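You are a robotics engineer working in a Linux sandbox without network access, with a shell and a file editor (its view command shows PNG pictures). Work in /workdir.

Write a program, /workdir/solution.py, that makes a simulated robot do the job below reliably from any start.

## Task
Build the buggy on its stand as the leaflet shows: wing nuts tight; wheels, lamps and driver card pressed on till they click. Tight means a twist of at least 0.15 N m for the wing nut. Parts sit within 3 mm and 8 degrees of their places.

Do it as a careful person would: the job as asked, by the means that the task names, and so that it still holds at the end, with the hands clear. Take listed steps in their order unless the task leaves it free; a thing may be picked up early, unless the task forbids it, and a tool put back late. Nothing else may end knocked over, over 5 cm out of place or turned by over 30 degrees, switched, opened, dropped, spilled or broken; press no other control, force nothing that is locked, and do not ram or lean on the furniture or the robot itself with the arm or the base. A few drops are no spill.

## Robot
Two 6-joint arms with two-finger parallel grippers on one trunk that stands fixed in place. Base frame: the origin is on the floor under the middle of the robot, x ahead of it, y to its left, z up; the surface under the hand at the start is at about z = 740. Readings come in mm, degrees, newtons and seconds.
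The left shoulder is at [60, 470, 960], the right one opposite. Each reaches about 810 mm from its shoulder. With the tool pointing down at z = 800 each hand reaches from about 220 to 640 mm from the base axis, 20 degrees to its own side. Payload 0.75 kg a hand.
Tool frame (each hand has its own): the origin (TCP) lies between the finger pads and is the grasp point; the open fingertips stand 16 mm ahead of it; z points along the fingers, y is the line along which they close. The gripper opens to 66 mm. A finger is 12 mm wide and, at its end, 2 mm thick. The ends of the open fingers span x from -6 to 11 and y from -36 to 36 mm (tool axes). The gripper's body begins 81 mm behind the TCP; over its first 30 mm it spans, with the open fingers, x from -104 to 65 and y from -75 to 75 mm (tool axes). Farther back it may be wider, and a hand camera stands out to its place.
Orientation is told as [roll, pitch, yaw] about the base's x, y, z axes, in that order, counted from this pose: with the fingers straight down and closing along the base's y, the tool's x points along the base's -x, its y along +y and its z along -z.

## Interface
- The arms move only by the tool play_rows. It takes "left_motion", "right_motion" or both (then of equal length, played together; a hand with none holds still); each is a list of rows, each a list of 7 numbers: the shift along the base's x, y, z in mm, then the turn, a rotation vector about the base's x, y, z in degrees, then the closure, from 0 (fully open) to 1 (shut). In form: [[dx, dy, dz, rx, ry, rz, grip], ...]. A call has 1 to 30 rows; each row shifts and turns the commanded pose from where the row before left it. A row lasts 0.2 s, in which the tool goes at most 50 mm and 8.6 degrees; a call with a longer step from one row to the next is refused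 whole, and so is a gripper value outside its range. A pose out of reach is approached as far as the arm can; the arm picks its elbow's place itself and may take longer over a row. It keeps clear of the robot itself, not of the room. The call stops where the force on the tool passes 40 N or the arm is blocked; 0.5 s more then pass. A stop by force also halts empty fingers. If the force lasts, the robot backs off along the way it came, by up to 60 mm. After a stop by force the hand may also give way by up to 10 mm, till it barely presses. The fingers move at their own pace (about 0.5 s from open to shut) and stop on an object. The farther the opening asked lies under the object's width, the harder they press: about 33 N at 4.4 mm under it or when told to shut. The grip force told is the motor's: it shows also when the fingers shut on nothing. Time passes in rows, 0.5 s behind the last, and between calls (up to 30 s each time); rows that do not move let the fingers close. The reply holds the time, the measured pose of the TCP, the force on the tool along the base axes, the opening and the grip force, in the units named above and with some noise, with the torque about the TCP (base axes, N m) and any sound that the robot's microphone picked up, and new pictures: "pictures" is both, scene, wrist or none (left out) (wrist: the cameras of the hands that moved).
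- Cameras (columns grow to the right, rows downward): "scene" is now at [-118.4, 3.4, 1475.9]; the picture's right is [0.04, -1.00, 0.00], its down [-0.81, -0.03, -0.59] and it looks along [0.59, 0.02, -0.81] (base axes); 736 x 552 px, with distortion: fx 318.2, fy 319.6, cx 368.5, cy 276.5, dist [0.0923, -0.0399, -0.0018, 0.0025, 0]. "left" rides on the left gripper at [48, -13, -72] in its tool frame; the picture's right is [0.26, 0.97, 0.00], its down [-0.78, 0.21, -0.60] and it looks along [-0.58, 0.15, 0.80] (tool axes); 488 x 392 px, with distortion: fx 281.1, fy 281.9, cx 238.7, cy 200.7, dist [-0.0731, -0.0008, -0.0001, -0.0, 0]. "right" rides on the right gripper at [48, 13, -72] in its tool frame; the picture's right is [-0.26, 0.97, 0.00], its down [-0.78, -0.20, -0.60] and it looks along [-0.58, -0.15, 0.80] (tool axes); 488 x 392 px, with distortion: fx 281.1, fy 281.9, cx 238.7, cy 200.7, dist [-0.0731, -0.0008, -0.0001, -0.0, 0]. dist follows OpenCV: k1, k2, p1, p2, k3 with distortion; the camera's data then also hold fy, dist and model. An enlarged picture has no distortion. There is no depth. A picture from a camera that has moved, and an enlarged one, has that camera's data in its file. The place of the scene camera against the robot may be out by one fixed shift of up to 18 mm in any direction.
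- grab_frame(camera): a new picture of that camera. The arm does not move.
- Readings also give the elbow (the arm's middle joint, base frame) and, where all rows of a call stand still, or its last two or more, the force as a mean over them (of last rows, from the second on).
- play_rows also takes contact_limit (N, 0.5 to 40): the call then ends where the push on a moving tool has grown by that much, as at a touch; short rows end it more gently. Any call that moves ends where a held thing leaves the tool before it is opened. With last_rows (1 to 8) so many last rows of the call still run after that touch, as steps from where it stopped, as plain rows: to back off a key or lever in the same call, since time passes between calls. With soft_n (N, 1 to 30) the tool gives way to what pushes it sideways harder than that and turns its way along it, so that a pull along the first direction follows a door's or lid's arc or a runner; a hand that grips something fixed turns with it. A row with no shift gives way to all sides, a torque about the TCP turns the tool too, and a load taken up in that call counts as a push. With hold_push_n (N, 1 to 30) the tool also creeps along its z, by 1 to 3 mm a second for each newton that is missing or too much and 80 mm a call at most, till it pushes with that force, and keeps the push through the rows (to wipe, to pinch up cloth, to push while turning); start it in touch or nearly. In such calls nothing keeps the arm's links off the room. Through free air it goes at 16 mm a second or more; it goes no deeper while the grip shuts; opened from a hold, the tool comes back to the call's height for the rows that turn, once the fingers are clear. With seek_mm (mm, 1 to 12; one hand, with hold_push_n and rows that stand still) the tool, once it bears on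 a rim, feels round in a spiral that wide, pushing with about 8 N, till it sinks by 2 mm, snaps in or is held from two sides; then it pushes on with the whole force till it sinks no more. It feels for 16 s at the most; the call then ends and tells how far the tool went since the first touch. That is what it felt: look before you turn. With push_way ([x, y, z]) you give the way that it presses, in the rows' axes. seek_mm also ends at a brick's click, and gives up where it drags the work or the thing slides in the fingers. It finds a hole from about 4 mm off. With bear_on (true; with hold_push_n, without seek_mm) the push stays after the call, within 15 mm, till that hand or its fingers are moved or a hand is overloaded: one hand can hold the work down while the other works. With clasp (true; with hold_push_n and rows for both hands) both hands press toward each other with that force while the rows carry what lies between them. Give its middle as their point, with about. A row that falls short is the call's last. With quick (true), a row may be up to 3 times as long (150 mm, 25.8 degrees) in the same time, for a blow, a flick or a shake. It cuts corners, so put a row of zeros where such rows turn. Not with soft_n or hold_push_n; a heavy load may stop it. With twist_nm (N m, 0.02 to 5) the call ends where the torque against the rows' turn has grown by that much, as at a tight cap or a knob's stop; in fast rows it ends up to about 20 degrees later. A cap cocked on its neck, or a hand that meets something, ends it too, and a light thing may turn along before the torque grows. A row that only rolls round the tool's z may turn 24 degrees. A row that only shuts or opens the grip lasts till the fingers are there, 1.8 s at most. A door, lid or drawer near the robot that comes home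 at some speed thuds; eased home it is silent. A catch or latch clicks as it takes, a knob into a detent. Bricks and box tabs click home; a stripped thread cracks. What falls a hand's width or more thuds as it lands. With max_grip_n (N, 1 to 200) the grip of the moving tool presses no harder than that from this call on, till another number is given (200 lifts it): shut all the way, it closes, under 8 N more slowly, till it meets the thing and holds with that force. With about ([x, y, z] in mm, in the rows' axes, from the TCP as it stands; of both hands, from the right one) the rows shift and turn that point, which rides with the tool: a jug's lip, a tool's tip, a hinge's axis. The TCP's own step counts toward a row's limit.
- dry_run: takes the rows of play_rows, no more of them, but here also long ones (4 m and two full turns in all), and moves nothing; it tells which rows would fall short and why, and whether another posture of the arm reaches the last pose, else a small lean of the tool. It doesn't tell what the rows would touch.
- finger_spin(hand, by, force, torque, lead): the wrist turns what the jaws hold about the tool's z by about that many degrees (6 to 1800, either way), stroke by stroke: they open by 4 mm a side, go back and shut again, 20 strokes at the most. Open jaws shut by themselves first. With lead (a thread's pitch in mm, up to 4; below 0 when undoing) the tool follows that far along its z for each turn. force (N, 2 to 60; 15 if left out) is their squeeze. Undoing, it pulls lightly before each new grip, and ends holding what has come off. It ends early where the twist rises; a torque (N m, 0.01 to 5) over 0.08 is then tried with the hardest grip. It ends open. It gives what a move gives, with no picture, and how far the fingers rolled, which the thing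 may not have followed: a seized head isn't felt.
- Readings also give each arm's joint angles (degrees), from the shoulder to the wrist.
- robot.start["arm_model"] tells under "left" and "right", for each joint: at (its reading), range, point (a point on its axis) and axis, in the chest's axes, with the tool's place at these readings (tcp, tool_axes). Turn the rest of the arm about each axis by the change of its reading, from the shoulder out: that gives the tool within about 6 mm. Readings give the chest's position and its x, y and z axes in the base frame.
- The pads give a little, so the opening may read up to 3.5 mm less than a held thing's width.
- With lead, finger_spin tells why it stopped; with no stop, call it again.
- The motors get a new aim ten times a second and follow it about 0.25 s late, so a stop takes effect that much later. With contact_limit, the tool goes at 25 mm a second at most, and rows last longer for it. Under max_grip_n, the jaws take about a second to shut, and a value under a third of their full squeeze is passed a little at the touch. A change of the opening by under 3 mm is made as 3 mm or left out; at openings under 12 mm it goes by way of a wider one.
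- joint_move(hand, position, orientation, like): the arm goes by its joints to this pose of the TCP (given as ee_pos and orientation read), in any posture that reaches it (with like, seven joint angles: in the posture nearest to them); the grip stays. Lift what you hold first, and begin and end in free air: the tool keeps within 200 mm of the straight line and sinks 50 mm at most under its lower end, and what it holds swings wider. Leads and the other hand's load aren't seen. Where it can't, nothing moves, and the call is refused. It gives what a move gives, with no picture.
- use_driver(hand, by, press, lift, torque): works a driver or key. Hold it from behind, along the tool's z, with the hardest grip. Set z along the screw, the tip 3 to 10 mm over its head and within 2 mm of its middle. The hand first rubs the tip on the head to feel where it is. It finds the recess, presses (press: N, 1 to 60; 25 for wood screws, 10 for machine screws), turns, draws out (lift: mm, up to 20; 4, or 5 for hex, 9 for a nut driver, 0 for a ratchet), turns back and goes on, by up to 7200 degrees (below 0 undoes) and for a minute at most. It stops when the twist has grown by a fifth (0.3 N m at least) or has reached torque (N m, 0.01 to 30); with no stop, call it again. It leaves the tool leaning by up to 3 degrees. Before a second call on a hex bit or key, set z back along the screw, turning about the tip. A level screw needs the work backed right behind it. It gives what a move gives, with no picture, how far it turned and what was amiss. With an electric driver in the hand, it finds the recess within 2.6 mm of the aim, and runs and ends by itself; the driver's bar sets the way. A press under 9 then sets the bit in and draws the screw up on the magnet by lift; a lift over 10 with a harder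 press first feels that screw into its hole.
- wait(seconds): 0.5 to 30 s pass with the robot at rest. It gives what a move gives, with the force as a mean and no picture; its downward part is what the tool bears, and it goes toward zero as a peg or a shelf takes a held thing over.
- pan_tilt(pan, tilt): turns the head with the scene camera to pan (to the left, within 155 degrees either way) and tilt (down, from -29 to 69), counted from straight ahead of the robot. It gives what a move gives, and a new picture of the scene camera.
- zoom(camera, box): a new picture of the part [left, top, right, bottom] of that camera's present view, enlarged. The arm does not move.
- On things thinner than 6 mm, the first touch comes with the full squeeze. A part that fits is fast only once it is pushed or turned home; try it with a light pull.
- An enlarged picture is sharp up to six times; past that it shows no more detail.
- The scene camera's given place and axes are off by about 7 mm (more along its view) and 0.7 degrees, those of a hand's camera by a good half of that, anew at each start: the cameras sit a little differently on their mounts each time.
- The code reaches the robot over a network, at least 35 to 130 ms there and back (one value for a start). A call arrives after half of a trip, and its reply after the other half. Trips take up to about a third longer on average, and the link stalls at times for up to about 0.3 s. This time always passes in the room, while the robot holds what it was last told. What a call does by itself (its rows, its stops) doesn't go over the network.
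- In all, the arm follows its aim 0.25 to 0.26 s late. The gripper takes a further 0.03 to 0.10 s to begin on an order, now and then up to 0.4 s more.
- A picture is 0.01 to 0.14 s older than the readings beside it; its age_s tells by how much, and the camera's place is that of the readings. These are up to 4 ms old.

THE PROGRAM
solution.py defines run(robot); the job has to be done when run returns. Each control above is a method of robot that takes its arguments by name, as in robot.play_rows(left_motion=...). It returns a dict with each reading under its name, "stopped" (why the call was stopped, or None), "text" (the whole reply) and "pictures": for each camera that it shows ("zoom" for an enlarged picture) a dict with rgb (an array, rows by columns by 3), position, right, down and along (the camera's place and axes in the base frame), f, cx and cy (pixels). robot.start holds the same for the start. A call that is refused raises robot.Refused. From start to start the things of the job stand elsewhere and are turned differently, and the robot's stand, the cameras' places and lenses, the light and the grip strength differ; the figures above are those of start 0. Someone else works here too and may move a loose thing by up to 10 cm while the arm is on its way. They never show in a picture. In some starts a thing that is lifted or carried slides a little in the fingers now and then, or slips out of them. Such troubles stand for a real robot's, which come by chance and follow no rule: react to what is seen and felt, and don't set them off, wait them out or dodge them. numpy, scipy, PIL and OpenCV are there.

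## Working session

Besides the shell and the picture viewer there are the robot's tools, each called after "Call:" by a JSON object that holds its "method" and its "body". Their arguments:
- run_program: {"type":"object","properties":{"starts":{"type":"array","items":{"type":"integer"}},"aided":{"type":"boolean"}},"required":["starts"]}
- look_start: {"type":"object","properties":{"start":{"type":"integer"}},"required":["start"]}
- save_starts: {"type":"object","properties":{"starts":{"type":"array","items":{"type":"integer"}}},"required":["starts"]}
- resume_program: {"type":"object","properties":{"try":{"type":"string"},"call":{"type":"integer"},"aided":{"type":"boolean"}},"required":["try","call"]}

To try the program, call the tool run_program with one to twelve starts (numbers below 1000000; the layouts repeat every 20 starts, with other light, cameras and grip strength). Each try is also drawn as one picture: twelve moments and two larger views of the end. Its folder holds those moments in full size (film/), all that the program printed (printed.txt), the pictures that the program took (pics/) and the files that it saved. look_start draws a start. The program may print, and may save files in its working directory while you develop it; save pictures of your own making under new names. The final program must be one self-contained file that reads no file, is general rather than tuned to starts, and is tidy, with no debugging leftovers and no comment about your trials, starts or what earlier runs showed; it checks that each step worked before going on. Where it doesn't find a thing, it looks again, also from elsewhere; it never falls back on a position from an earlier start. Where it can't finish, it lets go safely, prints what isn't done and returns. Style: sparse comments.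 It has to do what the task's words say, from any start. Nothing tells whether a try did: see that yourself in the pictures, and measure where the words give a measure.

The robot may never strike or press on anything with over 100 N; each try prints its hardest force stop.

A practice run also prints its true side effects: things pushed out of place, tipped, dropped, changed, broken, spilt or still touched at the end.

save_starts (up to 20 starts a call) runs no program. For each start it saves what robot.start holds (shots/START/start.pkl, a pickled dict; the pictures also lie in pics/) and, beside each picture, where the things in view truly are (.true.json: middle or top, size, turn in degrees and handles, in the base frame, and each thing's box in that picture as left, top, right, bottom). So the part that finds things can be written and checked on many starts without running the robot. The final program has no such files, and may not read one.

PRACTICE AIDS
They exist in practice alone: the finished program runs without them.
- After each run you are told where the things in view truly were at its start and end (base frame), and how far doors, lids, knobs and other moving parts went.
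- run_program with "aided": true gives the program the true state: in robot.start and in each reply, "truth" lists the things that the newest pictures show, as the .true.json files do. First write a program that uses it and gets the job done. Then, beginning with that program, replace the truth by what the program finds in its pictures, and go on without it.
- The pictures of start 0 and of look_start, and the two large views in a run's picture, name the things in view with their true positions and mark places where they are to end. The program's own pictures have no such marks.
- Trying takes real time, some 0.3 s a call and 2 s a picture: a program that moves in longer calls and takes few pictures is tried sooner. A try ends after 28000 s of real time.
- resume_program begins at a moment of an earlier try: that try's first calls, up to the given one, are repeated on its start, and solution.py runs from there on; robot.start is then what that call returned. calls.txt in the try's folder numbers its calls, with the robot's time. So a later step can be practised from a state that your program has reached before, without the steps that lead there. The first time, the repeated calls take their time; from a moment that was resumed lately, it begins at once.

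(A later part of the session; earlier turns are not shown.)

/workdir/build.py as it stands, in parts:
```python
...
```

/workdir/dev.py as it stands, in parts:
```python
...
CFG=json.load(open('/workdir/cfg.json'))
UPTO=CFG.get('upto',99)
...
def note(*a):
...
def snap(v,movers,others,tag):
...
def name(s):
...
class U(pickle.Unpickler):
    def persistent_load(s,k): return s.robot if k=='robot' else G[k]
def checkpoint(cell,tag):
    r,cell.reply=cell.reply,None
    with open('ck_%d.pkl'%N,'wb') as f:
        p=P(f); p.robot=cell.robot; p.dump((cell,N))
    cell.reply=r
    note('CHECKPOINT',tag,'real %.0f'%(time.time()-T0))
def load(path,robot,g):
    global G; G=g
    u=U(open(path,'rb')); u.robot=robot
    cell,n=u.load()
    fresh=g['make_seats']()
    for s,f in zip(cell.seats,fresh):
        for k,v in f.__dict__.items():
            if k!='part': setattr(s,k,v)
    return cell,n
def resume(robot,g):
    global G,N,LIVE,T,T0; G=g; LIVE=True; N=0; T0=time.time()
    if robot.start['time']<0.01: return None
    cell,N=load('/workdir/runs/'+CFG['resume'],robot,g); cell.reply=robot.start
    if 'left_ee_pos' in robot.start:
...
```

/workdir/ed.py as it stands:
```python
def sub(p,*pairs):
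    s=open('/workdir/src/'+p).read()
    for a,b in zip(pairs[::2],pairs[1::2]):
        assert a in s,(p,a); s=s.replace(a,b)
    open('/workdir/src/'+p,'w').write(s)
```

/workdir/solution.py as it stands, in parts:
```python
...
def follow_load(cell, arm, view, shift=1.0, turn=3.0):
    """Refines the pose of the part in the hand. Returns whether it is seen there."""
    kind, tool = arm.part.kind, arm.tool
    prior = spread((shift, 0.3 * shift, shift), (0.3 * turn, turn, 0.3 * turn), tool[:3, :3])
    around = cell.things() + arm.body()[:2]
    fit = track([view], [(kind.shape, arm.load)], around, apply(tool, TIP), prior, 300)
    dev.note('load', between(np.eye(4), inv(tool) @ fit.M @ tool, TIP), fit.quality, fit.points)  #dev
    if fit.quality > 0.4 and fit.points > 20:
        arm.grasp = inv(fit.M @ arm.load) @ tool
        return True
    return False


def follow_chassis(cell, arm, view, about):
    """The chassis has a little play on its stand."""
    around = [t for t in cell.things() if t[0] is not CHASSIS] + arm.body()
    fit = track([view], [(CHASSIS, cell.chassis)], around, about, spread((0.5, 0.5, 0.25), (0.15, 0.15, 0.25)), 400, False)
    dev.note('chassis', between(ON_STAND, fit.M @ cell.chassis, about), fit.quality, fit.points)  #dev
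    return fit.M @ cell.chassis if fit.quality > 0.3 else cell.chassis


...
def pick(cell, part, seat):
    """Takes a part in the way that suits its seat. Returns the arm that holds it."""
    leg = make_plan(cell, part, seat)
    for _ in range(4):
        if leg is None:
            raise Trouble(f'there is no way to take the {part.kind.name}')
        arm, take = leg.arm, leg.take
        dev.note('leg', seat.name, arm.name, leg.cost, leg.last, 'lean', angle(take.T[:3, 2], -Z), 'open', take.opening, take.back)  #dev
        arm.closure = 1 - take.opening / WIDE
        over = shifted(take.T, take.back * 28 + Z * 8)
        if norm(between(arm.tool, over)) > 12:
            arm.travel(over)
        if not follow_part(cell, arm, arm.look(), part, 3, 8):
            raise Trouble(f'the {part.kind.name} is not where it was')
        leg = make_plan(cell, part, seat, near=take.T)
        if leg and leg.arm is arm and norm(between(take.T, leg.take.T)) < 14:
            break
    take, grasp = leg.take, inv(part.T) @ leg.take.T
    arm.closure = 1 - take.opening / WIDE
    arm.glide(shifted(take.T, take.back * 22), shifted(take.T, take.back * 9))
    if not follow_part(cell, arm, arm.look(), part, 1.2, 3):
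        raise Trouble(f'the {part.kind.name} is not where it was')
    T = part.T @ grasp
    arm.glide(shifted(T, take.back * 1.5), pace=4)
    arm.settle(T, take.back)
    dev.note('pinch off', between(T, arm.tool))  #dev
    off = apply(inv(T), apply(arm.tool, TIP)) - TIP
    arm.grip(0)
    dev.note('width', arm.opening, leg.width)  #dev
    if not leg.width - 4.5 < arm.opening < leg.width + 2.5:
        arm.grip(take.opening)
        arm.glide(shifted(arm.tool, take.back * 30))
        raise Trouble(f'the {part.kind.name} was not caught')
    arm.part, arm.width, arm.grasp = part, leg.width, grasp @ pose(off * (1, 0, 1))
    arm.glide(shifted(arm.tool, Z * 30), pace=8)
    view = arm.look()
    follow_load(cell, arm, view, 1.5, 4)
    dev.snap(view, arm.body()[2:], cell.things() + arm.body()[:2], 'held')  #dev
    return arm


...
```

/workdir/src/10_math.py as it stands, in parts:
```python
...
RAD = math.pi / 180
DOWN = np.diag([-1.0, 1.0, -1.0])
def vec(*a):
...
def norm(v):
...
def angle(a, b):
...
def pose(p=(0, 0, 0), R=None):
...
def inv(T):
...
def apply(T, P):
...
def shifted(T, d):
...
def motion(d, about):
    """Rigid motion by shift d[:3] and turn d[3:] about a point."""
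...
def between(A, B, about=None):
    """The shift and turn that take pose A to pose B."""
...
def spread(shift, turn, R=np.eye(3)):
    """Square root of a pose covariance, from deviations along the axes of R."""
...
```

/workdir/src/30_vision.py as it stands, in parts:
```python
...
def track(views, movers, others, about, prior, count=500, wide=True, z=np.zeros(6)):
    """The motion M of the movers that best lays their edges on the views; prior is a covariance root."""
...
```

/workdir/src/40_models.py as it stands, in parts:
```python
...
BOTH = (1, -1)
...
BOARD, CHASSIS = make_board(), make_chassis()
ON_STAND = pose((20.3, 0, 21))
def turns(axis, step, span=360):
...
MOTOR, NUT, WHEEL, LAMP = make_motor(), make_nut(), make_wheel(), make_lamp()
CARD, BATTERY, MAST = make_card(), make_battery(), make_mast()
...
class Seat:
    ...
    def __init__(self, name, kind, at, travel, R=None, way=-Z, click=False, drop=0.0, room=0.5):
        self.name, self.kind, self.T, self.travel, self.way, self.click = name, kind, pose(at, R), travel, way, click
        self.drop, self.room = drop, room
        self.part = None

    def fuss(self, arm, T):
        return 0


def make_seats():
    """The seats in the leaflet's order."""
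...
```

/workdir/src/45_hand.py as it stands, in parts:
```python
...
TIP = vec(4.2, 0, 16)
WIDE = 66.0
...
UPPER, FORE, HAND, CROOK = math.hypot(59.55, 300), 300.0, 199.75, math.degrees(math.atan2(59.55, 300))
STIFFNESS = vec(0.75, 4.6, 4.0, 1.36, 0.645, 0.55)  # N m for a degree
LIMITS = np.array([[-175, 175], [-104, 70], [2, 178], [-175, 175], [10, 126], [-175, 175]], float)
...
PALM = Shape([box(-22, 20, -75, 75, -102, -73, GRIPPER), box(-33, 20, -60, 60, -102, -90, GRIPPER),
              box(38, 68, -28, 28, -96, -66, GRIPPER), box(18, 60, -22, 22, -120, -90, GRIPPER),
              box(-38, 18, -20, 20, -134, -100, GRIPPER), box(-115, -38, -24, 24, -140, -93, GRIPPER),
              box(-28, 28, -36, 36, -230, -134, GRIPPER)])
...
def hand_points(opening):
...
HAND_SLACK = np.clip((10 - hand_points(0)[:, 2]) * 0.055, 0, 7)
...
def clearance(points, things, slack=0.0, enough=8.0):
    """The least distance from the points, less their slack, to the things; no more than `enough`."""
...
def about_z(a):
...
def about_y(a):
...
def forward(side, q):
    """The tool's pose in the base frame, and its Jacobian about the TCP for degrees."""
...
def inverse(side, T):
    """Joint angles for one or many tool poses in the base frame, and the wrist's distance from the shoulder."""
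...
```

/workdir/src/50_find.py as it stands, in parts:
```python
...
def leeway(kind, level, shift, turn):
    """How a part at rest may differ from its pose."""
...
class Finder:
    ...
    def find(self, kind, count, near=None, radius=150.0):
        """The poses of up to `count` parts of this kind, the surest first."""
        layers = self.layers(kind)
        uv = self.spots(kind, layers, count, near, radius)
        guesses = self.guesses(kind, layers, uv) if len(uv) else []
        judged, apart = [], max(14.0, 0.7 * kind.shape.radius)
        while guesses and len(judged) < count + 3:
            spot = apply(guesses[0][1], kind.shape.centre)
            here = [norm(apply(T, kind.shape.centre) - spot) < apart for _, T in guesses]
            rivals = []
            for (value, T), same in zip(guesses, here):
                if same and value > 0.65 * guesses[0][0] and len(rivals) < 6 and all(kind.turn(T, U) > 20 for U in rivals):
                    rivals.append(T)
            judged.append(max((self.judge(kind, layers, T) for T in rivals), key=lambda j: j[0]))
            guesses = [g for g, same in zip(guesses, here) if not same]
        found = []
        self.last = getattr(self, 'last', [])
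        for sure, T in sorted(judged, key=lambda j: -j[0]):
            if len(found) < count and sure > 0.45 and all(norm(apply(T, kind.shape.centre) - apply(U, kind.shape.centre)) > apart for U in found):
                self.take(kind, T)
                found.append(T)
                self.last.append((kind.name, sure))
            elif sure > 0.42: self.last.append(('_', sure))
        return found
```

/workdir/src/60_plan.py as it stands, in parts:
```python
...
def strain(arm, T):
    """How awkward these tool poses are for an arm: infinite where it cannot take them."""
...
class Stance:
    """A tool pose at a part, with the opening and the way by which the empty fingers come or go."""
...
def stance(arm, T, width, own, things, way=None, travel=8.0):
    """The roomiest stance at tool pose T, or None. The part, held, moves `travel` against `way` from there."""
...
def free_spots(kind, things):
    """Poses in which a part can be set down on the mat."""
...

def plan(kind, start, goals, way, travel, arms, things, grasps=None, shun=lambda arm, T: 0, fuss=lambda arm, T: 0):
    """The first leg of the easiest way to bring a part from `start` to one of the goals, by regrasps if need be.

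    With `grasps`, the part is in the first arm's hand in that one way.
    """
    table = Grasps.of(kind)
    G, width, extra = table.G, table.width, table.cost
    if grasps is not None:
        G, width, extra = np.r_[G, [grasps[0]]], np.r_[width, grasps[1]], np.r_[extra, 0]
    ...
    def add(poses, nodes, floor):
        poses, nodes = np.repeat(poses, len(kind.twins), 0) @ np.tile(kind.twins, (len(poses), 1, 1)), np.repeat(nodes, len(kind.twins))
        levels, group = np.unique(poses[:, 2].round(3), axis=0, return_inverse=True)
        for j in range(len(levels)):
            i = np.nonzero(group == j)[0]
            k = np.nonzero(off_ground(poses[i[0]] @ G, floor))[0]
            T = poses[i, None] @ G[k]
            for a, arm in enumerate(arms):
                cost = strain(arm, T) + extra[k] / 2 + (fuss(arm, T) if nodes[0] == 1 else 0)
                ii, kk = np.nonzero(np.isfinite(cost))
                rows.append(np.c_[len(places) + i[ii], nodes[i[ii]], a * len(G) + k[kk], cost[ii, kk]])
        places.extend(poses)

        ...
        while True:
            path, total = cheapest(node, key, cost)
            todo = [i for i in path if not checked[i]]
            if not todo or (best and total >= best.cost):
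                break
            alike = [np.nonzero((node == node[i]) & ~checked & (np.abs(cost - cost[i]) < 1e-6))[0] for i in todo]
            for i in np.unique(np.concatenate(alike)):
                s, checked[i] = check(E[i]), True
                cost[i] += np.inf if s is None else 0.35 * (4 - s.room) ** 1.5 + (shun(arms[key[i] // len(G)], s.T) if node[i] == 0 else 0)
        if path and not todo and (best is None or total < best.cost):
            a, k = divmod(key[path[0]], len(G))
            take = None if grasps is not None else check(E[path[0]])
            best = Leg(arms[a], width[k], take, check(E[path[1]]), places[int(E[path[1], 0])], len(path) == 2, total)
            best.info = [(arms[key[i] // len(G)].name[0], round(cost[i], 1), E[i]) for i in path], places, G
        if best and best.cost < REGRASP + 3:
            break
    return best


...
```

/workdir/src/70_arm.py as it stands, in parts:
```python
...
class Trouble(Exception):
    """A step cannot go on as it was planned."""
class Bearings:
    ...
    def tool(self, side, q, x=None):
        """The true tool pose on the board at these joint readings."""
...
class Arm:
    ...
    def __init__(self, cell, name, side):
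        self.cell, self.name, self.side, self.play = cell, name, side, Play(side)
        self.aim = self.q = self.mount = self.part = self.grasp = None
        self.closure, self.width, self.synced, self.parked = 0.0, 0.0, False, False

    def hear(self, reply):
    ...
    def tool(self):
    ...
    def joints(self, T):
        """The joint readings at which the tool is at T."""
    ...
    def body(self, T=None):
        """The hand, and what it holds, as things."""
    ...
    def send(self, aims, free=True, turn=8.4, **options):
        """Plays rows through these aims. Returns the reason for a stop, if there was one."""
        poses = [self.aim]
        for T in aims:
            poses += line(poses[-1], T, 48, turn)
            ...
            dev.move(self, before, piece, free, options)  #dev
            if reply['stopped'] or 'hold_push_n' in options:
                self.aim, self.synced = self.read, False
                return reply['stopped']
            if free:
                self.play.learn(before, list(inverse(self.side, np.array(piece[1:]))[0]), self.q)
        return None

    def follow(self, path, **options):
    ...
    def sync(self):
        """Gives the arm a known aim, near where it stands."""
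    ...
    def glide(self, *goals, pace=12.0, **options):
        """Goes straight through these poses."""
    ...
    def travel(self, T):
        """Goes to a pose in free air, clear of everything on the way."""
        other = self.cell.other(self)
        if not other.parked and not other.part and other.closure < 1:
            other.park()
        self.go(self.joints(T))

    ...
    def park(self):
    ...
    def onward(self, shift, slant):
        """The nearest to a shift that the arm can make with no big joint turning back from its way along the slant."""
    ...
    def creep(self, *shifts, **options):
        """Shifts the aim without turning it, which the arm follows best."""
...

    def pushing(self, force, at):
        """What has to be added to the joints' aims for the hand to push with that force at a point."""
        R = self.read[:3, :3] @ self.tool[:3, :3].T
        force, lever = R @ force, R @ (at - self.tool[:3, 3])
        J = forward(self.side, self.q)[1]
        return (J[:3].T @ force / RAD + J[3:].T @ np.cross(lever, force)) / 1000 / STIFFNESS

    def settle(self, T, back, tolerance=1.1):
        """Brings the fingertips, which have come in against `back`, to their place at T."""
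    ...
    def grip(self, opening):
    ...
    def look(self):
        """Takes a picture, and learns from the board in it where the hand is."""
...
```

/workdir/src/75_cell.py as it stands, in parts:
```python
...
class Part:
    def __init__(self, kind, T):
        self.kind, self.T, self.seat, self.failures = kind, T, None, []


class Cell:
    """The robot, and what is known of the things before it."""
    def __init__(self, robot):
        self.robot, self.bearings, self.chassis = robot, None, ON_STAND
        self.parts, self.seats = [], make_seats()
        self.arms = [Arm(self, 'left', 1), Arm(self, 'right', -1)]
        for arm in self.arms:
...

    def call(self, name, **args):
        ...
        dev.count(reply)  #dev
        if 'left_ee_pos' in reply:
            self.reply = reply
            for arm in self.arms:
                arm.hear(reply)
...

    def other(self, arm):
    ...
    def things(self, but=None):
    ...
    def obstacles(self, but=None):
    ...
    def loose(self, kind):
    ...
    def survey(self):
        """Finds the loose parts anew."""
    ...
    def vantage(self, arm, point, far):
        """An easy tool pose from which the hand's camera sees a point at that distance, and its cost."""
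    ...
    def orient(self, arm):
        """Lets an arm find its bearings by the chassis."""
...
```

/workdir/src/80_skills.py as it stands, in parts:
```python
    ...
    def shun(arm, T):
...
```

```bash
cd /workdir; cp -r src tmp/src_031; cat > t_ed.py <<'E'
from ed import sub
sub('45_hand.py',"STIFFNESS = vec(0.75,","STIFFNESS = vec(1.38,")
sub('70_arm.py',
"""        self.aim = self.q = self.mount = self.part = self.grasp = None
        self.closure, self.width, self.synced, self.parked = 0.0, 0.0, False, False
""","""        self.aim = self.q = self.mount = self.part = self.grasp = self.braced = None
        self.closure, self.width, self.synced, self.parked = 0.0, 0.0, False, False
""",
"""            if reply['stopped'] or 'hold_push_n' in options:
                self.aim, self.synced = self.read, False
                return reply['stopped']
""","""            if reply['stopped']:
                self.aim, self.synced = self.read, False
            if self.part and self.opening < self.width - 5.5:
                part, self.part = self.part, None
                part.T = self.tool @ inv(self.grasp)
                raise Trouble(f'the {part.kind.name} slipped out of the fingers')
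            if reply['stopped']:
                return reply['stopped']
""",
"""        if not other.parked and not other.part and other.closure < 1:
""","""        if not other.parked and not other.part and other.braced is None:
""",
"""    def pushing(self, force, at):
        \"\"\"What has to be added to the joints' aims for the hand to push with that force at a point.\"\"\"
        R = self.read[:3, :3] @ self.tool[:3, :3].T
        force, lever = R @ force, R @ (at - self.tool[:3, 3])
        J = forward(self.side, self.q)[1]
        return (J[:3].T @ force / RAD + J[3:].T @ np.cross(lever, force)) / 1000 / STIFFNESS
""","""    def push(self, force, at):
        \"\"\"Winds the soft joints up so that the hand, which touches something, pushes with that force at a point.\"\"\"
        if self.braced is None:
            self.braced = inverse(self.side, self.aim)[0]
        R = self.read[:3, :3] @ self.tool[:3, :3].T
        force, lever = R @ force, R @ (at - self.tool[:3, 3])
        J = forward(self.side, self.q)[1]
        torques = (J[:3].T @ force / RAD + J[3:].T @ np.cross(lever, force)) / 1000
        return self.send([forward(self.side, self.braced + torques / STIFFNESS)[0]], free=False)

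    def relax(self):
        if self.braced is not None:
            aim, self.braced = forward(self.side, self.braced)[0], None
            if self.synced:
                self.send([aim], free=False)

    def rise(self, height=70.0):
        \"\"\"Lifts the hand straight up out of the things.\"\"\"
        self.relax()
        short = height - apply(self.tool, TIP)[2]
        if short > 0:
            self.glide(shifted(self.tool, Z * short), pace=8)
""")
sub('75_cell.py',
"        self.parts, self.seats = [], make_seats()\n","        self.parts, self.seats, self.clicks = [], make_seats(), 0\n",
"""        if 'left_ee_pos' in reply:
            self.reply = reply
""","""        self.clicks += any(word in str(reply.get('heard')) for word in ('snap', 'click'))
        if 'left_ee_pos' in reply:
            self.reply = reply  #dev
""")
sub('40_models.py',"""        self.part = None

    def fuss(self, arm, T):
        return 0
""","""        self.part, self.fast = None, False
""")
sub('60_plan.py',", shun=lambda arm, T: 0, fuss=lambda arm, T: 0):",", shun=lambda arm, T: 0):",
" + (fuss(arm, T) if nodes[0] == 1 else 0)","",
"(shun(arms[key[i] // len(G)], s.T) if node[i] == 0 else 0)","shun(arms[key[i] // len(G)], s.T, node[i])",
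"shun=lambda arm, T: 0","shun=lambda arm, T, node: 0",
"            best.info = [(arms[key[i] // len(G)].name[0], round(cost[i], 1), E[i]) for i in path], places, G\n",
"            best.info = [(arms[key[i] // len(G)].name[0], round(cost[i], 1), E[i]) for i in path], places, G  #dev\n")
sub('50_find.py',"        self.last = getattr(self, 'last', [])\n","        self.last = getattr(self, 'last', [])  #dev\n",
"self.last.append((kind.name, sure))\n","self.last.append((kind.name, sure))  #dev\n",
"self.last.append(('_', sure))\n","self.last.append(('_', sure))  #dev\n")
E
python t_ed.py; cat t23.py t36.py
```

```text
from lib import *
from t19 import CXY,K
import sys,time
class FA:
    def __init__(s,name,side,B): s.name,s.side,s.board=name,side,B
out=pickle.load(open('tmp/found.pkl','rb'))
slide=float(os.environ.get('SLIDE',0))
for s in map(int,sys.argv[1:]):
    B=pose((CXY[s][0]-5-slide,CXY[s][1],749)); arms=[FA('left',1,B),FA('right',-1,B)]
    parts=[[K[n],T] for n,T in out[s][1]]; done=[]; line=[]; t0=time.time()
    for seat in make_seats():
        c=[p for p in parts if p[0] is seat.kind]; goal=ON_STAND@seat.T
        if not c: done.append((seat.kind.shape,goal)); line.append('?'); continue
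        p=min(c,key=lambda p:norm(p[1][:3,3]-goal[:3,3])); parts=[x for x in parts if x is not p]
        things=[(BOARD,np.eye(4)),(CHASSIS,ON_STAND),(ROOM,np.eye(4)),(TRUNK,inv(B))]+done+[(k.shape,T) for k,T in parts]
        goals=[shifted(goal,Z*seat.drop)] if seat.kind is not NUT else [shifted(goal,Z*9)@pose(R=R) for R in turns(Z,15,180)]
        t=time.time(); leg=plan(seat.kind,p[1],goals,seat.way,seat.travel-seat.drop if seat.kind is not NUT else 2,arms,things)
        nm=''.join(w[0] for w in seat.name.split()[:-1])+seat.name.split()[-1][:3]
        if leg is None: line.append(nm+':NONE')
        else:
            info,places,G=leg.info; e=info[-1][2]; T=places[int(e[0])]@G[int(e[2])%len(G)]
            line.append('%s:%s%.0f/%.0f°'%(nm,''.join(i[0] for i in info[::2]),leg.cost,angle(T[:3,2],-Z))+('[%.0fs]'%(time.time()-t) if time.time()-t>5 else ''))
        done.append((seat.kind.shape,goal))
    print(s,CXY[s],'%.0fs'%(time.time()-t0),' '.join(line),flush=True)
from lib import *
import time
Seat.fuss=lambda s,arm,T: 300*(1+T[...,2,2])
for c in('020_start12/ck_157.pkl','020_start0/ck_190.pkl','020_start4/ck_198.pkl'):
  cell=ck(c)
  for seat in cell.seats[6:8]:
    seat.drop=10.6
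    for part in cell.loose(NUT):
        t=time.time(); leg=make_plan(cell,part,seat); print(c[:11],seat.name,part.T[2,:3],leg and [(a,k,round(angle((leg.info[1][int(e[0])]@leg.info[2][int(e[2])%len(leg.info[2])])[:3,2],-Z))) for a,k,e in leg.info[0]],leg and leg.width,round(time.time()-t,1))
```

```bash
cd /workdir; cat > src/80_skills.py <<'E'
# ---------------------------------------------------------------- taking and leaving parts

def follow_part(cell, arm, view, part, shift, turn):
    """Refines the pose of a part that lies free. Returns whether it is seen there."""
    kind, around = part.kind, cell.things(part)
    level = settle(kind, part.T, around)[1]
    fit = track([view], [(kind.shape, part.T)], around + arm.body(), apply(part.T, kind.shape.centre),
                leeway(kind, level, shift, turn), 300)
    dev.note('part', kind.name, between(part.T, fit.M @ part.T), fit.quality, fit.points)  #dev
    dev.snap(view, [(kind.shape, fit.M @ part.T)], around + arm.body(), 'part')  #dev
    if fit.quality > 0.4 and fit.points > 20:
        part.T = fit.M @ part.T
        return True
    return False


def follow_load(cell, arm, view, shift=1.0, turn=3.0):
    """Refines the pose of the part in the hand. Returns whether it is seen there."""
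    kind, tool, best = arm.part.kind, arm.tool, None
    for scale in (1, 4):
        prior = spread(vec(1, 0.3 / scale, 1) * shift * scale, vec(0.3, 1, 0.3) * turn * scale, tool[:3, :3])
        fit = track([view], [(kind.shape, arm.load)], cell.things() + arm.body()[:2], apply(tool, TIP), prior, 300)
        dev.note('load', between(np.eye(4), inv(tool) @ fit.M @ tool, TIP), fit.quality, fit.points)  #dev
        if best is None or fit.quality > best.quality + 0.08:
            best = fit
        if best.quality > 0.55:
            break
    if best.quality > 0.4 and best.points > 20:
        arm.grasp = inv(best.M @ arm.load) @ tool
        return True
    return False


def follow_chassis(cell, arm, view, about):
    """The chassis has a little play on its stand."""
    around = [t for t in cell.things() if t[0] is not CHASSIS] + arm.body()
    fit = track([view], [(CHASSIS, cell.chassis)], around, about, spread((0.5, 0.5, 0.25), (0.15, 0.15, 0.25)), 400, False)
    dev.note('chassis', between(ON_STAND, fit.M @ cell.chassis, about), fit.quality, fit.points)  #dev
    return fit.M @ cell.chassis if fit.quality > 0.3 else cell.chassis


def goals_of(cell, seat):
    goal = shifted(cell.chassis @ seat.T, -seat.way * seat.drop)
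    return [goal @ pose(R=R) for R in turns(Z, 15, 180 if seat.kind is NUT else 1)]


def make_plan(cell, part, seat, arm=None, near=None):
    def shun(arm, T, node):
        cost = sum(6 for a, U in cell.failures if a is arm and norm(between(T, U) * (1, 1, 1, 0.3, 0.3, 0.3)) < 8)
        return cost + (0 if near is None or node else min(1.5, norm(between(near, T)) / 15))

    arms = [arm, cell.other(arm)] if arm else cell.arms
    return plan(part.kind, part.T, goals_of(cell, seat), seat.way, seat.travel - seat.drop, arms, cell.obstacles(part),
                (arm.grasp, arm.width) if arm else None, shun)


def pick(cell, part, seat, leg):
    """Takes a part in the way that suits its seat. Returns the arm that holds it."""
    for _ in range(4):
        if leg is None:
            break
        arm, take = leg.arm, leg.take
        dev.note('leg', seat.name, arm.name, leg.cost, leg.last, 'lean', angle(take.T[:3, 2], -Z), 'open', take.opening, take.back)  #dev
        arm.closure = 1 - take.opening / WIDE
        over = shifted(take.T, take.back * 28 + Z * 8)
        if norm(between(arm.tool, over)) > 12:
            arm.travel(over)
        if not follow_part(cell, arm, arm.look(), part, 3, 8):
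            cell.failures.append((arm, take.T))
            raise Trouble(f'the {part.kind.name} is not where it was')
        leg = make_plan(cell, part, seat, near=take.T)
        if leg and leg.arm is arm and norm(between(take.T, leg.take.T)) < 14:
            return pinch(cell, arm, part, leg)
    raise Trouble(f'there is no way to take the {part.kind.name}')


def pinch(cell, arm, part, leg):
    take, grasp = leg.take, inv(part.T) @ leg.take.T
    arm.closure = 1 - take.opening / WIDE
    arm.glide(shifted(take.T, take.back * 22), shifted(take.T, take.back * 9))
    if not follow_part(cell, arm, arm.look(), part, 1.2, 3):
        cell.failures.append((arm, take.T))
        raise Trouble(f'the {part.kind.name} is not where it was')
    T = part.T @ grasp
    arm.glide(shifted(T, take.back * 1.5), pace=4)
    arm.settle(T, take.back)
    dev.note('pinch off', between(T, arm.tool))  #dev
    off = apply(inv(T), apply(arm.tool, TIP)) - TIP
    arm.grip(0)
    dev.note('width', arm.opening, leg.width)  #dev
    if not leg.width - 4.5 < arm.opening < leg.width + 2.5:
        arm.grip(take.opening)
        arm.glide(shifted(arm.tool, take.back * 30))
        cell.failures.append((arm, take.T))
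        raise Trouble(f'the {part.kind.name} was not caught')
    arm.part, arm.width, arm.grasp = part, leg.width, grasp @ pose(off * (1, 0, 1))
    arm.glide(shifted(arm.tool, Z * 30), pace=8)
    view = arm.look()
    follow_load(cell, arm, view, 1.5, 4)
    dev.snap(view, arm.body()[2:], cell.things() + arm.body()[:2], 'held')  #dev
    return arm


def let_go(arm, stance):
    arm.part.T, arm.part = arm.load, None
    arm.grip(stance.opening)
    arm.glide(shifted(arm.tool, stance.back * 8), shifted(arm.tool, stance.back * 30), pace=8)


def set_down(cell, arm, to, stance):
    part = arm.part
    arm.travel(shifted(to, Z * 22) @ arm.grasp)
    follow_load(cell, arm, arm.look())
    arm.glide(shifted(to, Z * 6) @ arm.grasp, shifted(to, Z * -0.5) @ arm.grasp, pace=5)
    let_go(arm, stance)
    part.T = settle(part.kind, part.T, cell.things(part))[0]
    return follow_part(cell, arm, arm.look(), part, 2, 5)


def put_aside(cell, arm):
    """Lays the part in the hand on a free spot, or else back where it was taken."""
    part, things = arm.part, cell.obstacles(arm.part)
    leg = plan(part.kind, part.T, free_spots(part.kind, things), -Z, 0, [arm], things, (arm.grasp, arm.width))
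    if leg:
        return set_down(cell, arm, leg.to, leg.leave)
    return set_down(cell, arm, part.T, Stance(None, min(arm.width + 10, WIDE), Z, 0))
E
cat > src/81_fit.py <<'E'
# ---------------------------------------------------------------- fitting parts

class Thumb:
    """A free hand's fingertips, to push along `way` on the handiest of some points."""
    POSTURES = np.array([about_z(yaw) @ about_y(-lean) @ DOWN @ about_z(roll) for lean in (0, 12, 25, 38, 50, 62)
                         for yaw in range(0, 360 if lean else 1, 15) for roll in range(0, 360, 30)])

    def __init__(self, cell, arms, points, way, opening=0.0, clear=4.0):
        self.way, self.opening, R = way, opening, self.POSTURES
        corners = vec(*[(x, s * (opening / 2 + 1.5), 0) for x in (-5, 5) for s in BOTH])
        past = (way @ R @ corners.T).max(1)
        T, found = np.tile(np.eye(4), (len(R), 1, 1)), []
        for rank, point in enumerate(points):
            T[:, :3, :3], T[:, :3, 3] = R, point - R @ TIP - np.outer(past, way)
            for arm in arms:
                cost = strain(arm, T) + 1.5 * (1 - R[:, :, 2] @ way) + 0.3 * past + 0.1 * rank
                found += [(cost[i], arm, T[i].copy()) for i in np.argsort(cost)[:3000 // len(points)] if np.isfinite(cost[i])]
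        best, things, hand = (np.inf,), cell.obstacles(), hand_points(opening)
        for cost, arm, T in sorted(found, key=lambda f: f[0]):
            if cost > best[0]:
                break
            other, P = cell.other(arm), apply(shifted(T, -way * clear), hand)
            short = clear - clearance(P, things, HAND_SLACK, clear)
            busy = other.part or other.braced is not None
            if short < 3 and not (busy and clearance(P, other.body() + [(PALM, other.tool)], 0, 30) < 30):
                best = min(best, (cost + 0.35 * short ** 1.5, arm, T), key=lambda b: b[0])
        if len(best) == 1:
            raise Trouble('no fingertip gets to where it has to press')
        self.arm, self.T = best[1:]
        dev.note('thumb', self.arm.name, best[0], apply(self.T, TIP), 'lean', angle(self.T[:3, 2], -Z))  #dev

    def come(self):
        arm, way, T = self.arm, self.way, self.T
        arm.closure = 1 - self.opening / WIDE
        arm.travel(shifted(T, Z * 16 - way * 14))
        arm.look()
        arm.glide(shifted(T, -way * 14), shifted(T, -way * 7), pace=6)
        arm.look()
        arm.glide(shifted(T, -way * 3), pace=4)
        arm.settle(shifted(T, -way * 2), -way)
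        arm.creep(way * 3.5)
        dev.note('thumb off', between(T, arm.tool, apply(T, TIP)))  #dev

    def push(self, force):
        return self.arm.push(force, apply(self.T, TIP))

    def leave(self):
        self.arm.relax()
        self.arm.glide(shifted(self.T, -self.way * 12), shifted(self.T, Z * 18 - self.way * 16), pace=8)


def press(cell, arm, way, at, room, most):
    """Pushes ever harder till something clicks or the hand has gone on by `room`."""
    clicks, start, helper, aim = cell.clicks, apply(arm.tool, TIP), None, way
    arm.push(way * 3, at)
    if abs(way[2]) < 0.5:
        # The board lies loose, so the other hand has to hold it against a level push.
        other, aim = cell.other(arm), way - Z / 8
        spots = [vec(at[0] + x, y * other.side, 0) for x in (0, -25, 25, -50, -75) for y in (215, 180, 250, 290)]
        helper = Thumb(cell, [other], spots, -Z, clear=9)
        helper.come()
    for force in range(6, most + 1, 3):
        if helper:
            helper.push(-Z * 22 - way * (force - 6) / 2)
        stopped = arm.push(aim * force, at)
        dev.note('push', force, 'gone', apply(arm.tool, TIP) - start, 'F', arm.force, helper and (helper.arm.force, apply(helper.arm.tool, TIP) - apply(helper.T, TIP)))  #dev
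        if stopped or cell.clicks > clicks or (apply(arm.tool, TIP) - start) @ way > room:
            break
    arm.relax()
    if helper:
        helper.leave()


def nearest_goal(kind, goal, T):
    """The pose nearest to T in which a part is at its goal."""
    best = max(goal @ kind.twins, key=lambda U: np.trace(U[:3, :3].T @ T[:3, :3]))
    if kind.axis is not None or kind is NUT:
        axis = best[:3, :3] @ (Z if kind is NUT else kind.axis)
        best = motion(np.r_[0, 0, 0, axis * (between(best, T)[3:] @ axis)], best[:3, 3]) @ best
    return best


class Fitting:
    """Brings the part in an arm's hand into its seat. Heights count from where it enters, against the seat's way."""

    def __init__(self, cell, arm, seat, leg):
        self.cell, self.arm, self.seat, self.way = cell, arm, seat, seat.way
        self.goal, self.leave, self.planned = shifted(leg.to, seat.way * seat.drop), leg.leave, arm.grasp
        self.end, self.unseen = seat.drop - seat.travel, 0
        inward = self.goal[:3, :3].T @ self.way
        self.keys = seat.kind.keys + inward * (seat.kind.shape.points @ inward).max()

    def at(self, height, aside=0.0):
        return shifted(self.goal, aside - self.way * (self.seat.travel + height)) @ self.arm.grasp

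    @property
    def offsets(self):
        return apply(self.arm.load, self.keys) - apply(self.goal, self.keys) + self.way * self.seat.travel

    @property
    def height(self):
        return float(-self.offsets.mean(0) @ self.way)

    def state(self, tag):  #dev
        off = self.offsets  #dev
        dev.note('  ', tag, 'aside', (off - np.outer(off @ self.way, self.way)).mean(0), 'h', -off @ self.way, 'turn', between(self.goal, self.arm.load)[3:], 'F', self.arm.force)  #dev

    def measure(self):
        cell, arm, kind = self.cell, self.arm, self.seat.kind
        view = arm.look()
        self.unseen = 0 if follow_load(cell, arm, view) else self.unseen + 1
        chassis = follow_chassis(cell, arm, view, self.goal[:3, 3])
        self.goal = nearest_goal(kind, chassis @ self.seat.T, arm.load)
        dev.snap(view, arm.body()[2:] + [(CHASSIS, chassis)], [t for t in cell.things() if t[0] is not CHASSIS] + arm.body()[:2], 'ins')  #dev
        self.state('seen')  #dev

    def check_grasp(self):
        """A part that has slid in the fingers may no longer reach its seat."""
        arm = self.arm
        if self.unseen > 2:
            raise Trouble(f'the {self.seat.name} is not seen in the fingers')
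        if norm(between(self.planned, arm.grasp, apply(arm.grasp, TIP)) * (1, 1, 1, 0.3, 0.3, 0.3)) > 3:
            T, self.planned = self.at(self.end), arm.grasp
            self.leave = stance(arm, T, arm.width, arm.body(T)[2:], self.cell.obstacles(), self.way, 3 - self.end)
            if self.leave is None:
                raise Trouble(f'the {self.seat.name} has slid in the fingers')

    def come(self):
        self.arm.travel(shifted(self.at(8), Z * 14))
        self.measure()

    def enter(self, depth=1.2):
        """Tries lightly, again and again, till the part has gone in by `depth`."""
        arm, way = self.arm, self.way
        rng = np.random.default_rng(len(self.cell.failures))
        for attempt in range(24):
            self.check_grasp()
            slant = arm.slant(self.goal[:3, 3], way, BOTH[attempt // 6 % 2])
            aside = np.cross(way, rng.normal(size=3)) * min(0.6, 0.03 * attempt)
            lift = [shifted(arm.tool, -way * 5)] if self.height < 3 else []
            arm.glide(*lift, self.at(0, aside - slant * 8), self.at(0, aside - slant * 4.5), pace=5)
            self.state('glide')  #dev
            if attempt % 3 == 0:
                self.measure()
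            for _ in range(3):
                if self.height > 2.2:
                    arm.creep(arm.onward(aside - slant * max(1.4, self.height - 4) - self.offsets.mean(0), slant))
                    self.state('creep')  #dev
            step = arm.onward(aside - self.offsets.mean(0), slant)
            miss = self.offsets + step - aside
            if self.height > -depth and np.linalg.norm(np.cross(miss, way), axis=1).max() > self.seat.room + 0.6:
                continue
            arm.creep(step + way * (depth + 2))
            self.state('stroke')  #dev
            if self.height < -depth:
                self.measure()
                if self.height < -depth and self.lower():
                    dev.note('ENTERED', self.seat.name, attempt)  #dev
                    return
        self.cell.failures.append((arm, self.at(self.end)))
        raise Trouble(f'the {self.seat.name} does not go in')

    def lower(self):
        """Slides the part on as far as it goes freely. If it jams, draws it out again."""
        for beyond in (1.5, 3, 4):
            self.arm.glide(self.at(self.end - beyond), pace=4)
            self.measure()
            if self.height < self.end + (4 if self.seat.click else 1.5):
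                return True
        self.arm.glide(self.at(3), pace=4)
        return False


def insert(cell, arm, seat, leg):
    part, fitting, clicks = arm.part, Fitting(cell, arm, seat, leg), cell.clicks
    fitting.come()
    try:
        fitting.enter()
    except Trouble:
        if arm.part:
            arm.glide(fitting.at(8), pace=4)
        raise
    dev.checkpoint(cell, 'entered', fitting=fitting, arm=arm)  #dev
    if seat.click and cell.clicks == clicks:
        press(cell, arm, seat.way, arm.load[:3, 3], fitting.height - fitting.end + 4.5, 21)
    let_go(arm, fitting.leave)
    part.T = nearest_goal(seat.kind, cell.chassis @ seat.T, part.T)
    part.seat, seat.part, seat.fast = seat, part, seat.click and cell.clicks > clicks


def standing_out(cell, arm, seat, view):
    """By how much a part stands out of its seat; None if the view does not show it there."""
    part, way, best = seat.part, seat.way, None
    goal = nearest_goal(seat.kind, cell.chassis @ seat.T, part.T)
    for out in (0, 4, 8):
        T = shifted(goal, -way * out)
        fit = track([view], [(seat.kind.shape, T)], cell.things(part) + arm.body(), T[:3, 3], spread(0.8 + abs(way), 1.5), 300)
        if best is None or fit.quality > best[0].quality + 0.06:
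            best = fit, fit.M @ T
        if fit.quality > 0.6:
            break
    fit, T = best
    off = apply(T, seat.kind.keys) - apply(goal, seat.kind.keys)
    dev.note('PLACED', seat.name, between(goal, T), 'out', -off @ way, fit.quality, fit.points)  #dev
    dev.snap(view, [(seat.kind.shape, T)], cell.things(part) + arm.body(), 'placed')  #dev
    if fit.quality > 0.4 and fit.points > 20 and np.linalg.norm(np.cross(off, way), axis=1).max() < 3:
        return float(-off.mean(0) @ way)
    return None


def examine(cell, arm, seat):
    """By how much a part stands out of its seat, seen from where the hand is and if need be from elsewhere."""
    seen = [standing_out(cell, arm, seat, arm.look())]
    for arm in (arm, cell.other(arm)):
        if seen[-1] is None or seen[-1] > 2 and len(seen) == 1 and seat.kind is not NUT:
            T = cell.vantage(arm, apply(seat.part.T, seat.kind.shape.centre), 170)[0]
            if T is not None:
                arm.travel(T)
                seen.append(standing_out(cell, arm, seat, arm.look()))
    seen = [out for out in seen if out is not None]
    if not seen:
        seat.part.seat, seat.part, seat.fast = None, None, False
        raise Trouble(f'the {seat.name} is not in its seat')
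    return min(seen)


def press_home(cell, seat, out):
    """Presses on a part that stands out of its seat or has not clicked. Returns the arm that did."""
    kind, way, part, clicks = seat.kind, seat.way, seat.part, cell.clicks
    goal, part.T = part.T, shifted(part.T, -way * max(out, 0))
    centre = apply(part.T, kind.keys.mean(0))
    spot = centre + way * (((apply(part.T, kind.shape.points) - centre) @ way).min() if kind is not MAST else 0)
    try:
        thumb = Thumb(cell, cell.arms, [spot + Z * -0.7 * (kind is LAMP)], way, 5.0 * (kind is LAMP))
        thumb.come()
    finally:
        part.T = goal
    press(cell, thumb.arm, way, spot, out + 8, 30 if seat.click else 9)
    thumb.leave()
    seat.fast = seat.fast or seat.click and cell.clicks > clicks
    return thumb.arm
E
cat > src/82_screw.py <<'E'
# ---------------------------------------------------------------- wing nuts

class Spanner:
    """Turns a wing nut with the fingers as an open fork, which leans no more than the arm's reach demands."""
    GAP, END, SLACK, SWING, TWIST = 16.0, 160.0, 42.0, 25.0, 0.32

    def __init__(self, cell, seat):
        self.cell, self.seat, self.nut, self.idle = cell, seat, seat.part, []
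        for self.lean in range(55):
            for self.arm in cell.arms:
                towards = self.nut.T[:3, 3] - apply(inv(self.arm.board), vec(60, 470 * self.arm.side, 960))
                self.R = about_z(math.atan2(towards[1], towards[0]) / RAD) @ about_y(-self.lean) @ DOWN
                if inverse(self.arm.side, self.arm.board @ self.at(90, 0, self.SWING))[1] < 594:
                    return
        raise Trouble(f'the {seat.name} is out of reach')

    @property
    def height(self):
        return self.nut.T[2, 3] - (self.cell.chassis @ self.seat.T)[2, 3]

    @property
    def rolled(self):
        x = self.R.T @ self.arm.tool[:3, 0]
        return math.atan2(x[1], x[0]) / RAD

    @property
    def twist(self):
        """The wrist's torque, with its friction."""
        return float(-self.arm.moment @ self.arm.read[:3, 2])

    def at(self, roll, lift=0.0, swing=0.0):
        R = about_z(-swing) @ self.R @ about_z(roll)
        up = max(np.clip(self.height, 0, 6) + 4, 1.5 + 10.3 * math.sin(self.lean * RAD))
        return pose((self.cell.chassis @ self.seat.T)[:3, 3] + Z * (up + lift) - R @ TIP, R)

    def wings(self, swing=0.0):
        """The least roll at which the fork lies along the wings."""
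        u = (about_z(-swing) @ self.R).T @ self.nut.T[:3, 0]
        return (math.atan2(u[1], u[0]) / RAD + self.END) % 180 - self.END

    def measure(self):
        cell, arm, nut = self.cell, self.arm, self.nut
        view, fits = arm.look(), []
        for turn in (0, 30, -30, 60, -60, 90):
            T = pose((*(cell.chassis @ self.seat.T)[:2, 3], nut.T[2, 3]), about_z(turn + math.atan2(nut.T[1, 0], nut.T[0, 0]) / RAD))
            fit = track([view], [(NUT.shape, T)], cell.things(nut) + arm.body(), T[:3, 3], spread((0.7, 0.7, 1.5), (1.5, 1.5, 12)), 300)
            fits.append((fit.quality, turn, fit.M @ T))
            if fit.quality > 0.62:
                break
        quality, turn, T = max(fits)
        dev.note('nut', (inv(cell.chassis) @ T)[:3, 3], 'turned', between(nut.T, T)[5], 'tilt', angle(T[:3, 2], Z), quality, len(fits))  #dev
        dev.snap(view, [(NUT.shape, T)], cell.things(nut) + arm.body(), 'nut')  #dev
        if quality < 0.45:
            raise Trouble(f'the {self.seat.name} is not seen on its stud')
        nut.T = T

    def engage(self, swing=0.0, lift=0.0):
        start = self.wings(swing)
        if abs(start - self.rolled) > 25:
            self.arm.roll(start - self.rolled)
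        self.arm.glide(*[self.at(start, h, swing) for h in (15, 5, lift)], pace=6)
        return start

    def release(self, roll, swing, turned, loaded):
        """Lifts the fork off the nut, makes it ready for the next stroke and looks at the nut."""
        arm = self.arm
        if loaded:
            arm.grip(self.GAP + 5)
        arm.follow([arm.joints(self.at(roll - 7 * k, h, swing)) for k, h in enumerate((0, 1, 5, 11, 17), 1)], free=False)
        self.nut.T = self.nut.T @ pose(R=about_z(-max(0, turned - self.SLACK)))
        arm.closure = 1 - self.GAP / WIDE
        arm.sync()
        arm.roll(self.wings() - self.rolled)
        self.measure()

    def stroke(self):
        """Runs the nut down as far as the wrist goes. Returns whether it has begun to bear."""
        arm, start, near = self.arm, self.engage(), self.height < 2.2
        rolls = np.linspace(start, self.END, int((self.END - start) / (6 if near else 7.7)) + 2)[1:]
        path = [arm.joints(self.at(roll, (start - roll) / 150)) for roll in rolls]
        stopped = arm.follow(path, free=False, twist_nm=0.12 if near else 0.25)
        dev.note('rolled', start, self.rolled, 'off', between(self.at(self.rolled), arm.tool)[:3], 'w', arm.opening, 'twist', self.twist)  #dev
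        if not stopped and not near:
            self.idle.append(self.twist)
        self.release(self.rolled, 0, self.rolled - start, stopped or arm.opening > self.GAP + 0.6)
        return bool(stopped)

    def clinch(self):
        """Swings the hand about the stud, bearing down so that the chassis keeps on its stand. Returns the twist."""
        arm, start = self.arm, self.engage(-self.SWING, 2)
        roll = start + self.SLACK - 10
        arm.glide(self.at(roll, 1.5, -self.SWING))
        idle = np.median(self.idle + [self.twist])
        for swing in np.linspace(-self.SWING, self.SWING, 7)[1:]:
            arm.glide(self.at(roll, (-swing - self.SWING) / 12, swing), free=False)
            twist = self.twist - idle
            dev.note('swing', swing, 'twist', twist, 'idle', idle, 'off', between(self.at(roll, 0, swing), arm.tool), 'F', arm.force, 'w', arm.opening)  #dev
            if twist > self.TWIST:
                break
        self.release(roll, swing, roll - start + swing + self.SWING, True)
        return twist

    def tighten(self):
        arm, bearing = self.arm, False
        arm.closure = 1 - self.GAP / WIDE
        arm.travel(self.at(self.wings(), 22))
        self.measure()
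        for _ in range(36):
            twist = self.clinch() if bearing else 0
            if twist > self.TWIST and self.height < 1.8:
                dev.note('TIGHT', twist, self.height)  #dev
                return
            bearing = twist > 0.12 or self.stroke()
        raise Trouble(f'the {self.seat.name} does not come tight')
E
cat > src/90_main.py <<'E'
# ---------------------------------------------------------------- the job

def mount(cell, seat):
    """Brings a part into a seat. Returns the arm that did."""
    goal = (cell.chassis @ seat.T)[:3, 3]
    parts = sorted(cell.loose(seat.kind), key=lambda p: norm(p.T[:3, 3] - goal))
    if not parts:
        raise Trouble(f'no {seat.kind.name} is to be seen')
    for part in parts:
        leg = make_plan(cell, part, seat)
        if leg:
            break
    for _ in range(5):
        arm = pick(cell, part, seat, leg)
        leg = make_plan(cell, part, seat, arm)
        if leg and leg.last:
            insert(cell, arm, seat, leg)
            return arm
        if not (set_down(cell, arm, leg.to, leg.leave) if leg else put_aside(cell, arm)):
            raise Trouble(f'the {part.kind.name} did not stay where it was laid')
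        leg = make_plan(cell, part, seat)
    raise Trouble(f'the {part.kind.name} cannot be held as its seat demands')


def fasten(cell, arm, seat):
    """Sees that the part in a seat is all the way home, and clicked or tight."""
    for _ in range(3):
        out = examine(cell, arm, seat)
        if seat.kind is NUT:
            seat.part.T = shifted(nearest_goal(NUT, cell.chassis @ seat.T, seat.part.T), Z * out)
            return Spanner(cell, seat).tighten()
        if seat.fast if seat.click else out < 2:
            return
        arm = press_home(cell, seat, out)
    raise Trouble(f'the {seat.name} does not go home')


def clear_hands(cell):
    for arm in cell.arms:
        arm.rise()
    for arm in cell.arms:
        if arm.part:
            put_aside(cell, arm)


def fill(cell, seat):
    """Does one step of the leaflet. Returns whether it is done."""
    arm = cell.arms[0]
    for attempt in range(8):
        try:
            if attempt:
                clear_hands(cell)
                cell.survey()
            if not seat.part:
                arm = mount(cell, seat)
                dev.checkpoint(cell, 'in ' + seat.name)  #dev
            fasten(cell, arm, seat)
            return True
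        except Trouble as trouble:
            print(f'{seat.name}: {trouble}')
            dev.note('TROUBLE', trouble)  #dev
    return False


def run(robot):
    cell = dev.resume(robot, globals())  #dev
    if cell is None:  #dev
        cell = Cell(robot)
        cell.survey()
        for arm in cell.arms[::-1]:
            cell.orient(arm)
        dev.checkpoint(cell, 'start')  #dev
    for seat in dev.seats(cell):
        if not fill(cell, seat):
            print('not done:', seat.name)
            dev.note('GIVEN UP', seat.name)  #dev
        seat.done = True
        dev.checkpoint(cell, 'DONE ' + seat.name)  #dev
    clear_hands(cell)
    for arm in cell.arms:
        arm.park()
E
cat > t_ed.py <<'E'
from ed import sub
sub('75_cell.py',"self.kind, self.T, self.seat, self.failures = kind, T, None, []","self.kind, self.T, self.seat = kind, T, None",
"self.parts, self.seats, self.clicks = [], make_seats(), 0","self.parts, self.seats, self.clicks, self.failures = [], make_seats(), 0, []")
s=open('dev.py').read()
s=s.replace("def checkpoint(cell,tag):\n","def checkpoint(cell,tag,**kw):\n    cell.kw=kw\n")
s=s.replace("""        for k,v in f.__dict__.items():
            if k!='part': setattr(s,k,v)
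""","""        for k,v in f.__dict__.items():
            if k not in('part','fast') or not hasattr(s,k): setattr(s,k,v)
    for k,v in dict(clicks=0,failures=[]).items():
        if not hasattr(cell,k): setattr(cell,k,v)
    for a in cell.arms:
        if not hasattr(a,'braced'): a.braced=None
""")
s+='''
def seats(cell):
    if 'seats' in CFG: return [cell.seats[int(i)] for i in str(CFG['seats']).split(',')]
    return [s for s in cell.seats[:UPTO] if not getattr(s,'done',False)]
'''
open('dev.py','w').write(s)
E
python t_ed.py; ls runs/027_start12/*.pkl; grep -n CHECKPOINT runs/027_start12/log.txt | head -20
```

```text
runs/027_start12/ck_216.pkl
runs/027_start12/ck_223.pkl
runs/027_start12/ck_228.pkl
runs/027_start12/ck_233.pkl
runs/027_start12/ck_238.pkl
runs/027_start12/ck_243.pkl
runs/027_start12/ck_248.pkl
runs/027_start12/ck_253.pkl
runs/027_start12/ck_258.pkl
runs/027_start12/ck_263.pkl
runs/027_start12/ck_268.pkl
runs/027_start12/ck_274.pkl
runs/027_start12/ck_279.pkl
runs/027_start12/ck_285.pkl
runs/027_start12/moves.pkl
23:216 285s CHECKPOINT on real 23
30:223 304s CHECKPOINT stroke real 58
35:228 325s CHECKPOINT stroke real 98
40:233 346s CHECKPOINT stroke real 140
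45:238 362s CHECKPOINT stroke real 172
50:243 383s CHECKPOINT stroke real 210
55:248 400s CHECKPOINT stroke real 241
60:253 421s CHECKPOINT stroke real 281
65:258 440s CHECKPOINT stroke real 312
70:263 458s CHECKPOINT stroke real 346
75:268 480s CHECKPOINT stroke real 383
80:274 498s CHECKPOINT stroke real 416
85:279 515s CHECKPOINT stroke real 449
94:285 534s CHECKPOINT stroke real 488
```

```bash
cd /workdir; python build.py resume=027_start12/ck_279.pkl seats=7,8,12,13,15,16,17
```

```text
built {'resume': '027_start12/ck_279.pkl', 'seats': '7,8,12,13,15,16,17'} 2178
```

Call:
{"method": "resume_program", "body": {"try": "027_start12", "call": 279}}

```text
start 12: the program ran to its end; ended at 974 s after 352 calls; force stops 0; side effects: none; picture: runs/032_start12/film.png
truly, at the start (base frame, mm): yellow drive motor middle [355.0, 282.0, 760.0], turned 0.0 degrees; yellow drive motor middle [485.0, 282.0, 760.0], turned 180.0 degrees; yellow drive motor middle [355.0, -182.0, 760.0], turned 0.0 degrees; yellow drive motor middle [485.0, -182.0, 760.0], turned -180.0 degrees; teal clamp bar middle [407.0, 390.0, 760.0], turned -90.0 degrees; teal clamp bar middle [459.0, 390.0, 760.0], turned -90.0 degrees; grey bumper middle [479.0, 467.0, 755.0], turned 180.0 degrees; block battery middle [409.0, -246.0, 773.0], turned 46.0 degrees; flag mast middle [530.0, -303.0, 801.0], turned -90.0 degrees; red wheel middle [313.0, 184.0, 775.0], turned 0.0 degrees; red wheel middle [403.0, 184.0, 775.0], turned -180.0 degrees; red wheel middle [313.0, -84.0, 775.0], turned 0.0 degrees; red wheel middle [403.0, -84.0, 775.0], turned 180.0 degrees; wing nut middle [371.0, 399.0, 755.0], turned -50.0 degrees; amber lamp middle [373.0, -368.0,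 756.0], turned -81.0 degrees; wing nut middle [307.0, 403.0, 755.0], turned -132.0 degrees
truly, at the end (base frame, mm): yellow drive motor middle [395.0, 89.0, 781.0], turned 0.0 degrees; yellow drive motor middle [478.0, 89.0, 781.0], turned -180.0 degrees; yellow drive motor middle [394.0, 9.0, 781.0], turned 0.0 degrees; yellow drive motor middle [477.0, 10.0, 781.0], turned 180.0 degrees; teal clamp bar middle [381.0, 49.0, 795.0], turned 89.0 degrees; teal clamp bar middle [491.0, 49.0, 795.0], turned -90.0 degrees; grey bumper middle [342.0, 49.0, 776.0], turned 91.0 degrees; block battery middle [451.0, 49.0, 794.0], turned -89.0 degrees; flag mast middle [540.0, 49.0, 822.0], turned -1.0 degrees; red wheel middle [314.0, 184.0, 775.0], turned 0.0 degrees; red wheel middle [498.0, 106.0, 781.0], turned -180.0 degrees; red wheel middle [314.0, -84.0, 775.0], turned 0.0 degrees; red wheel middle [404.0, -84.0, 775.0], turned -180.0 degrees; wing nut middle [371.0, 399.0, 755.0], turned -50.0 degrees; amber lamp middle [373.0, -368.0, 756.0], turned -81.0 degrees; wing nut middle [381.0, 49.0, 806.0], turned -102.0 degrees
left lamp: the lamp cannot be held as its seat demands
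```

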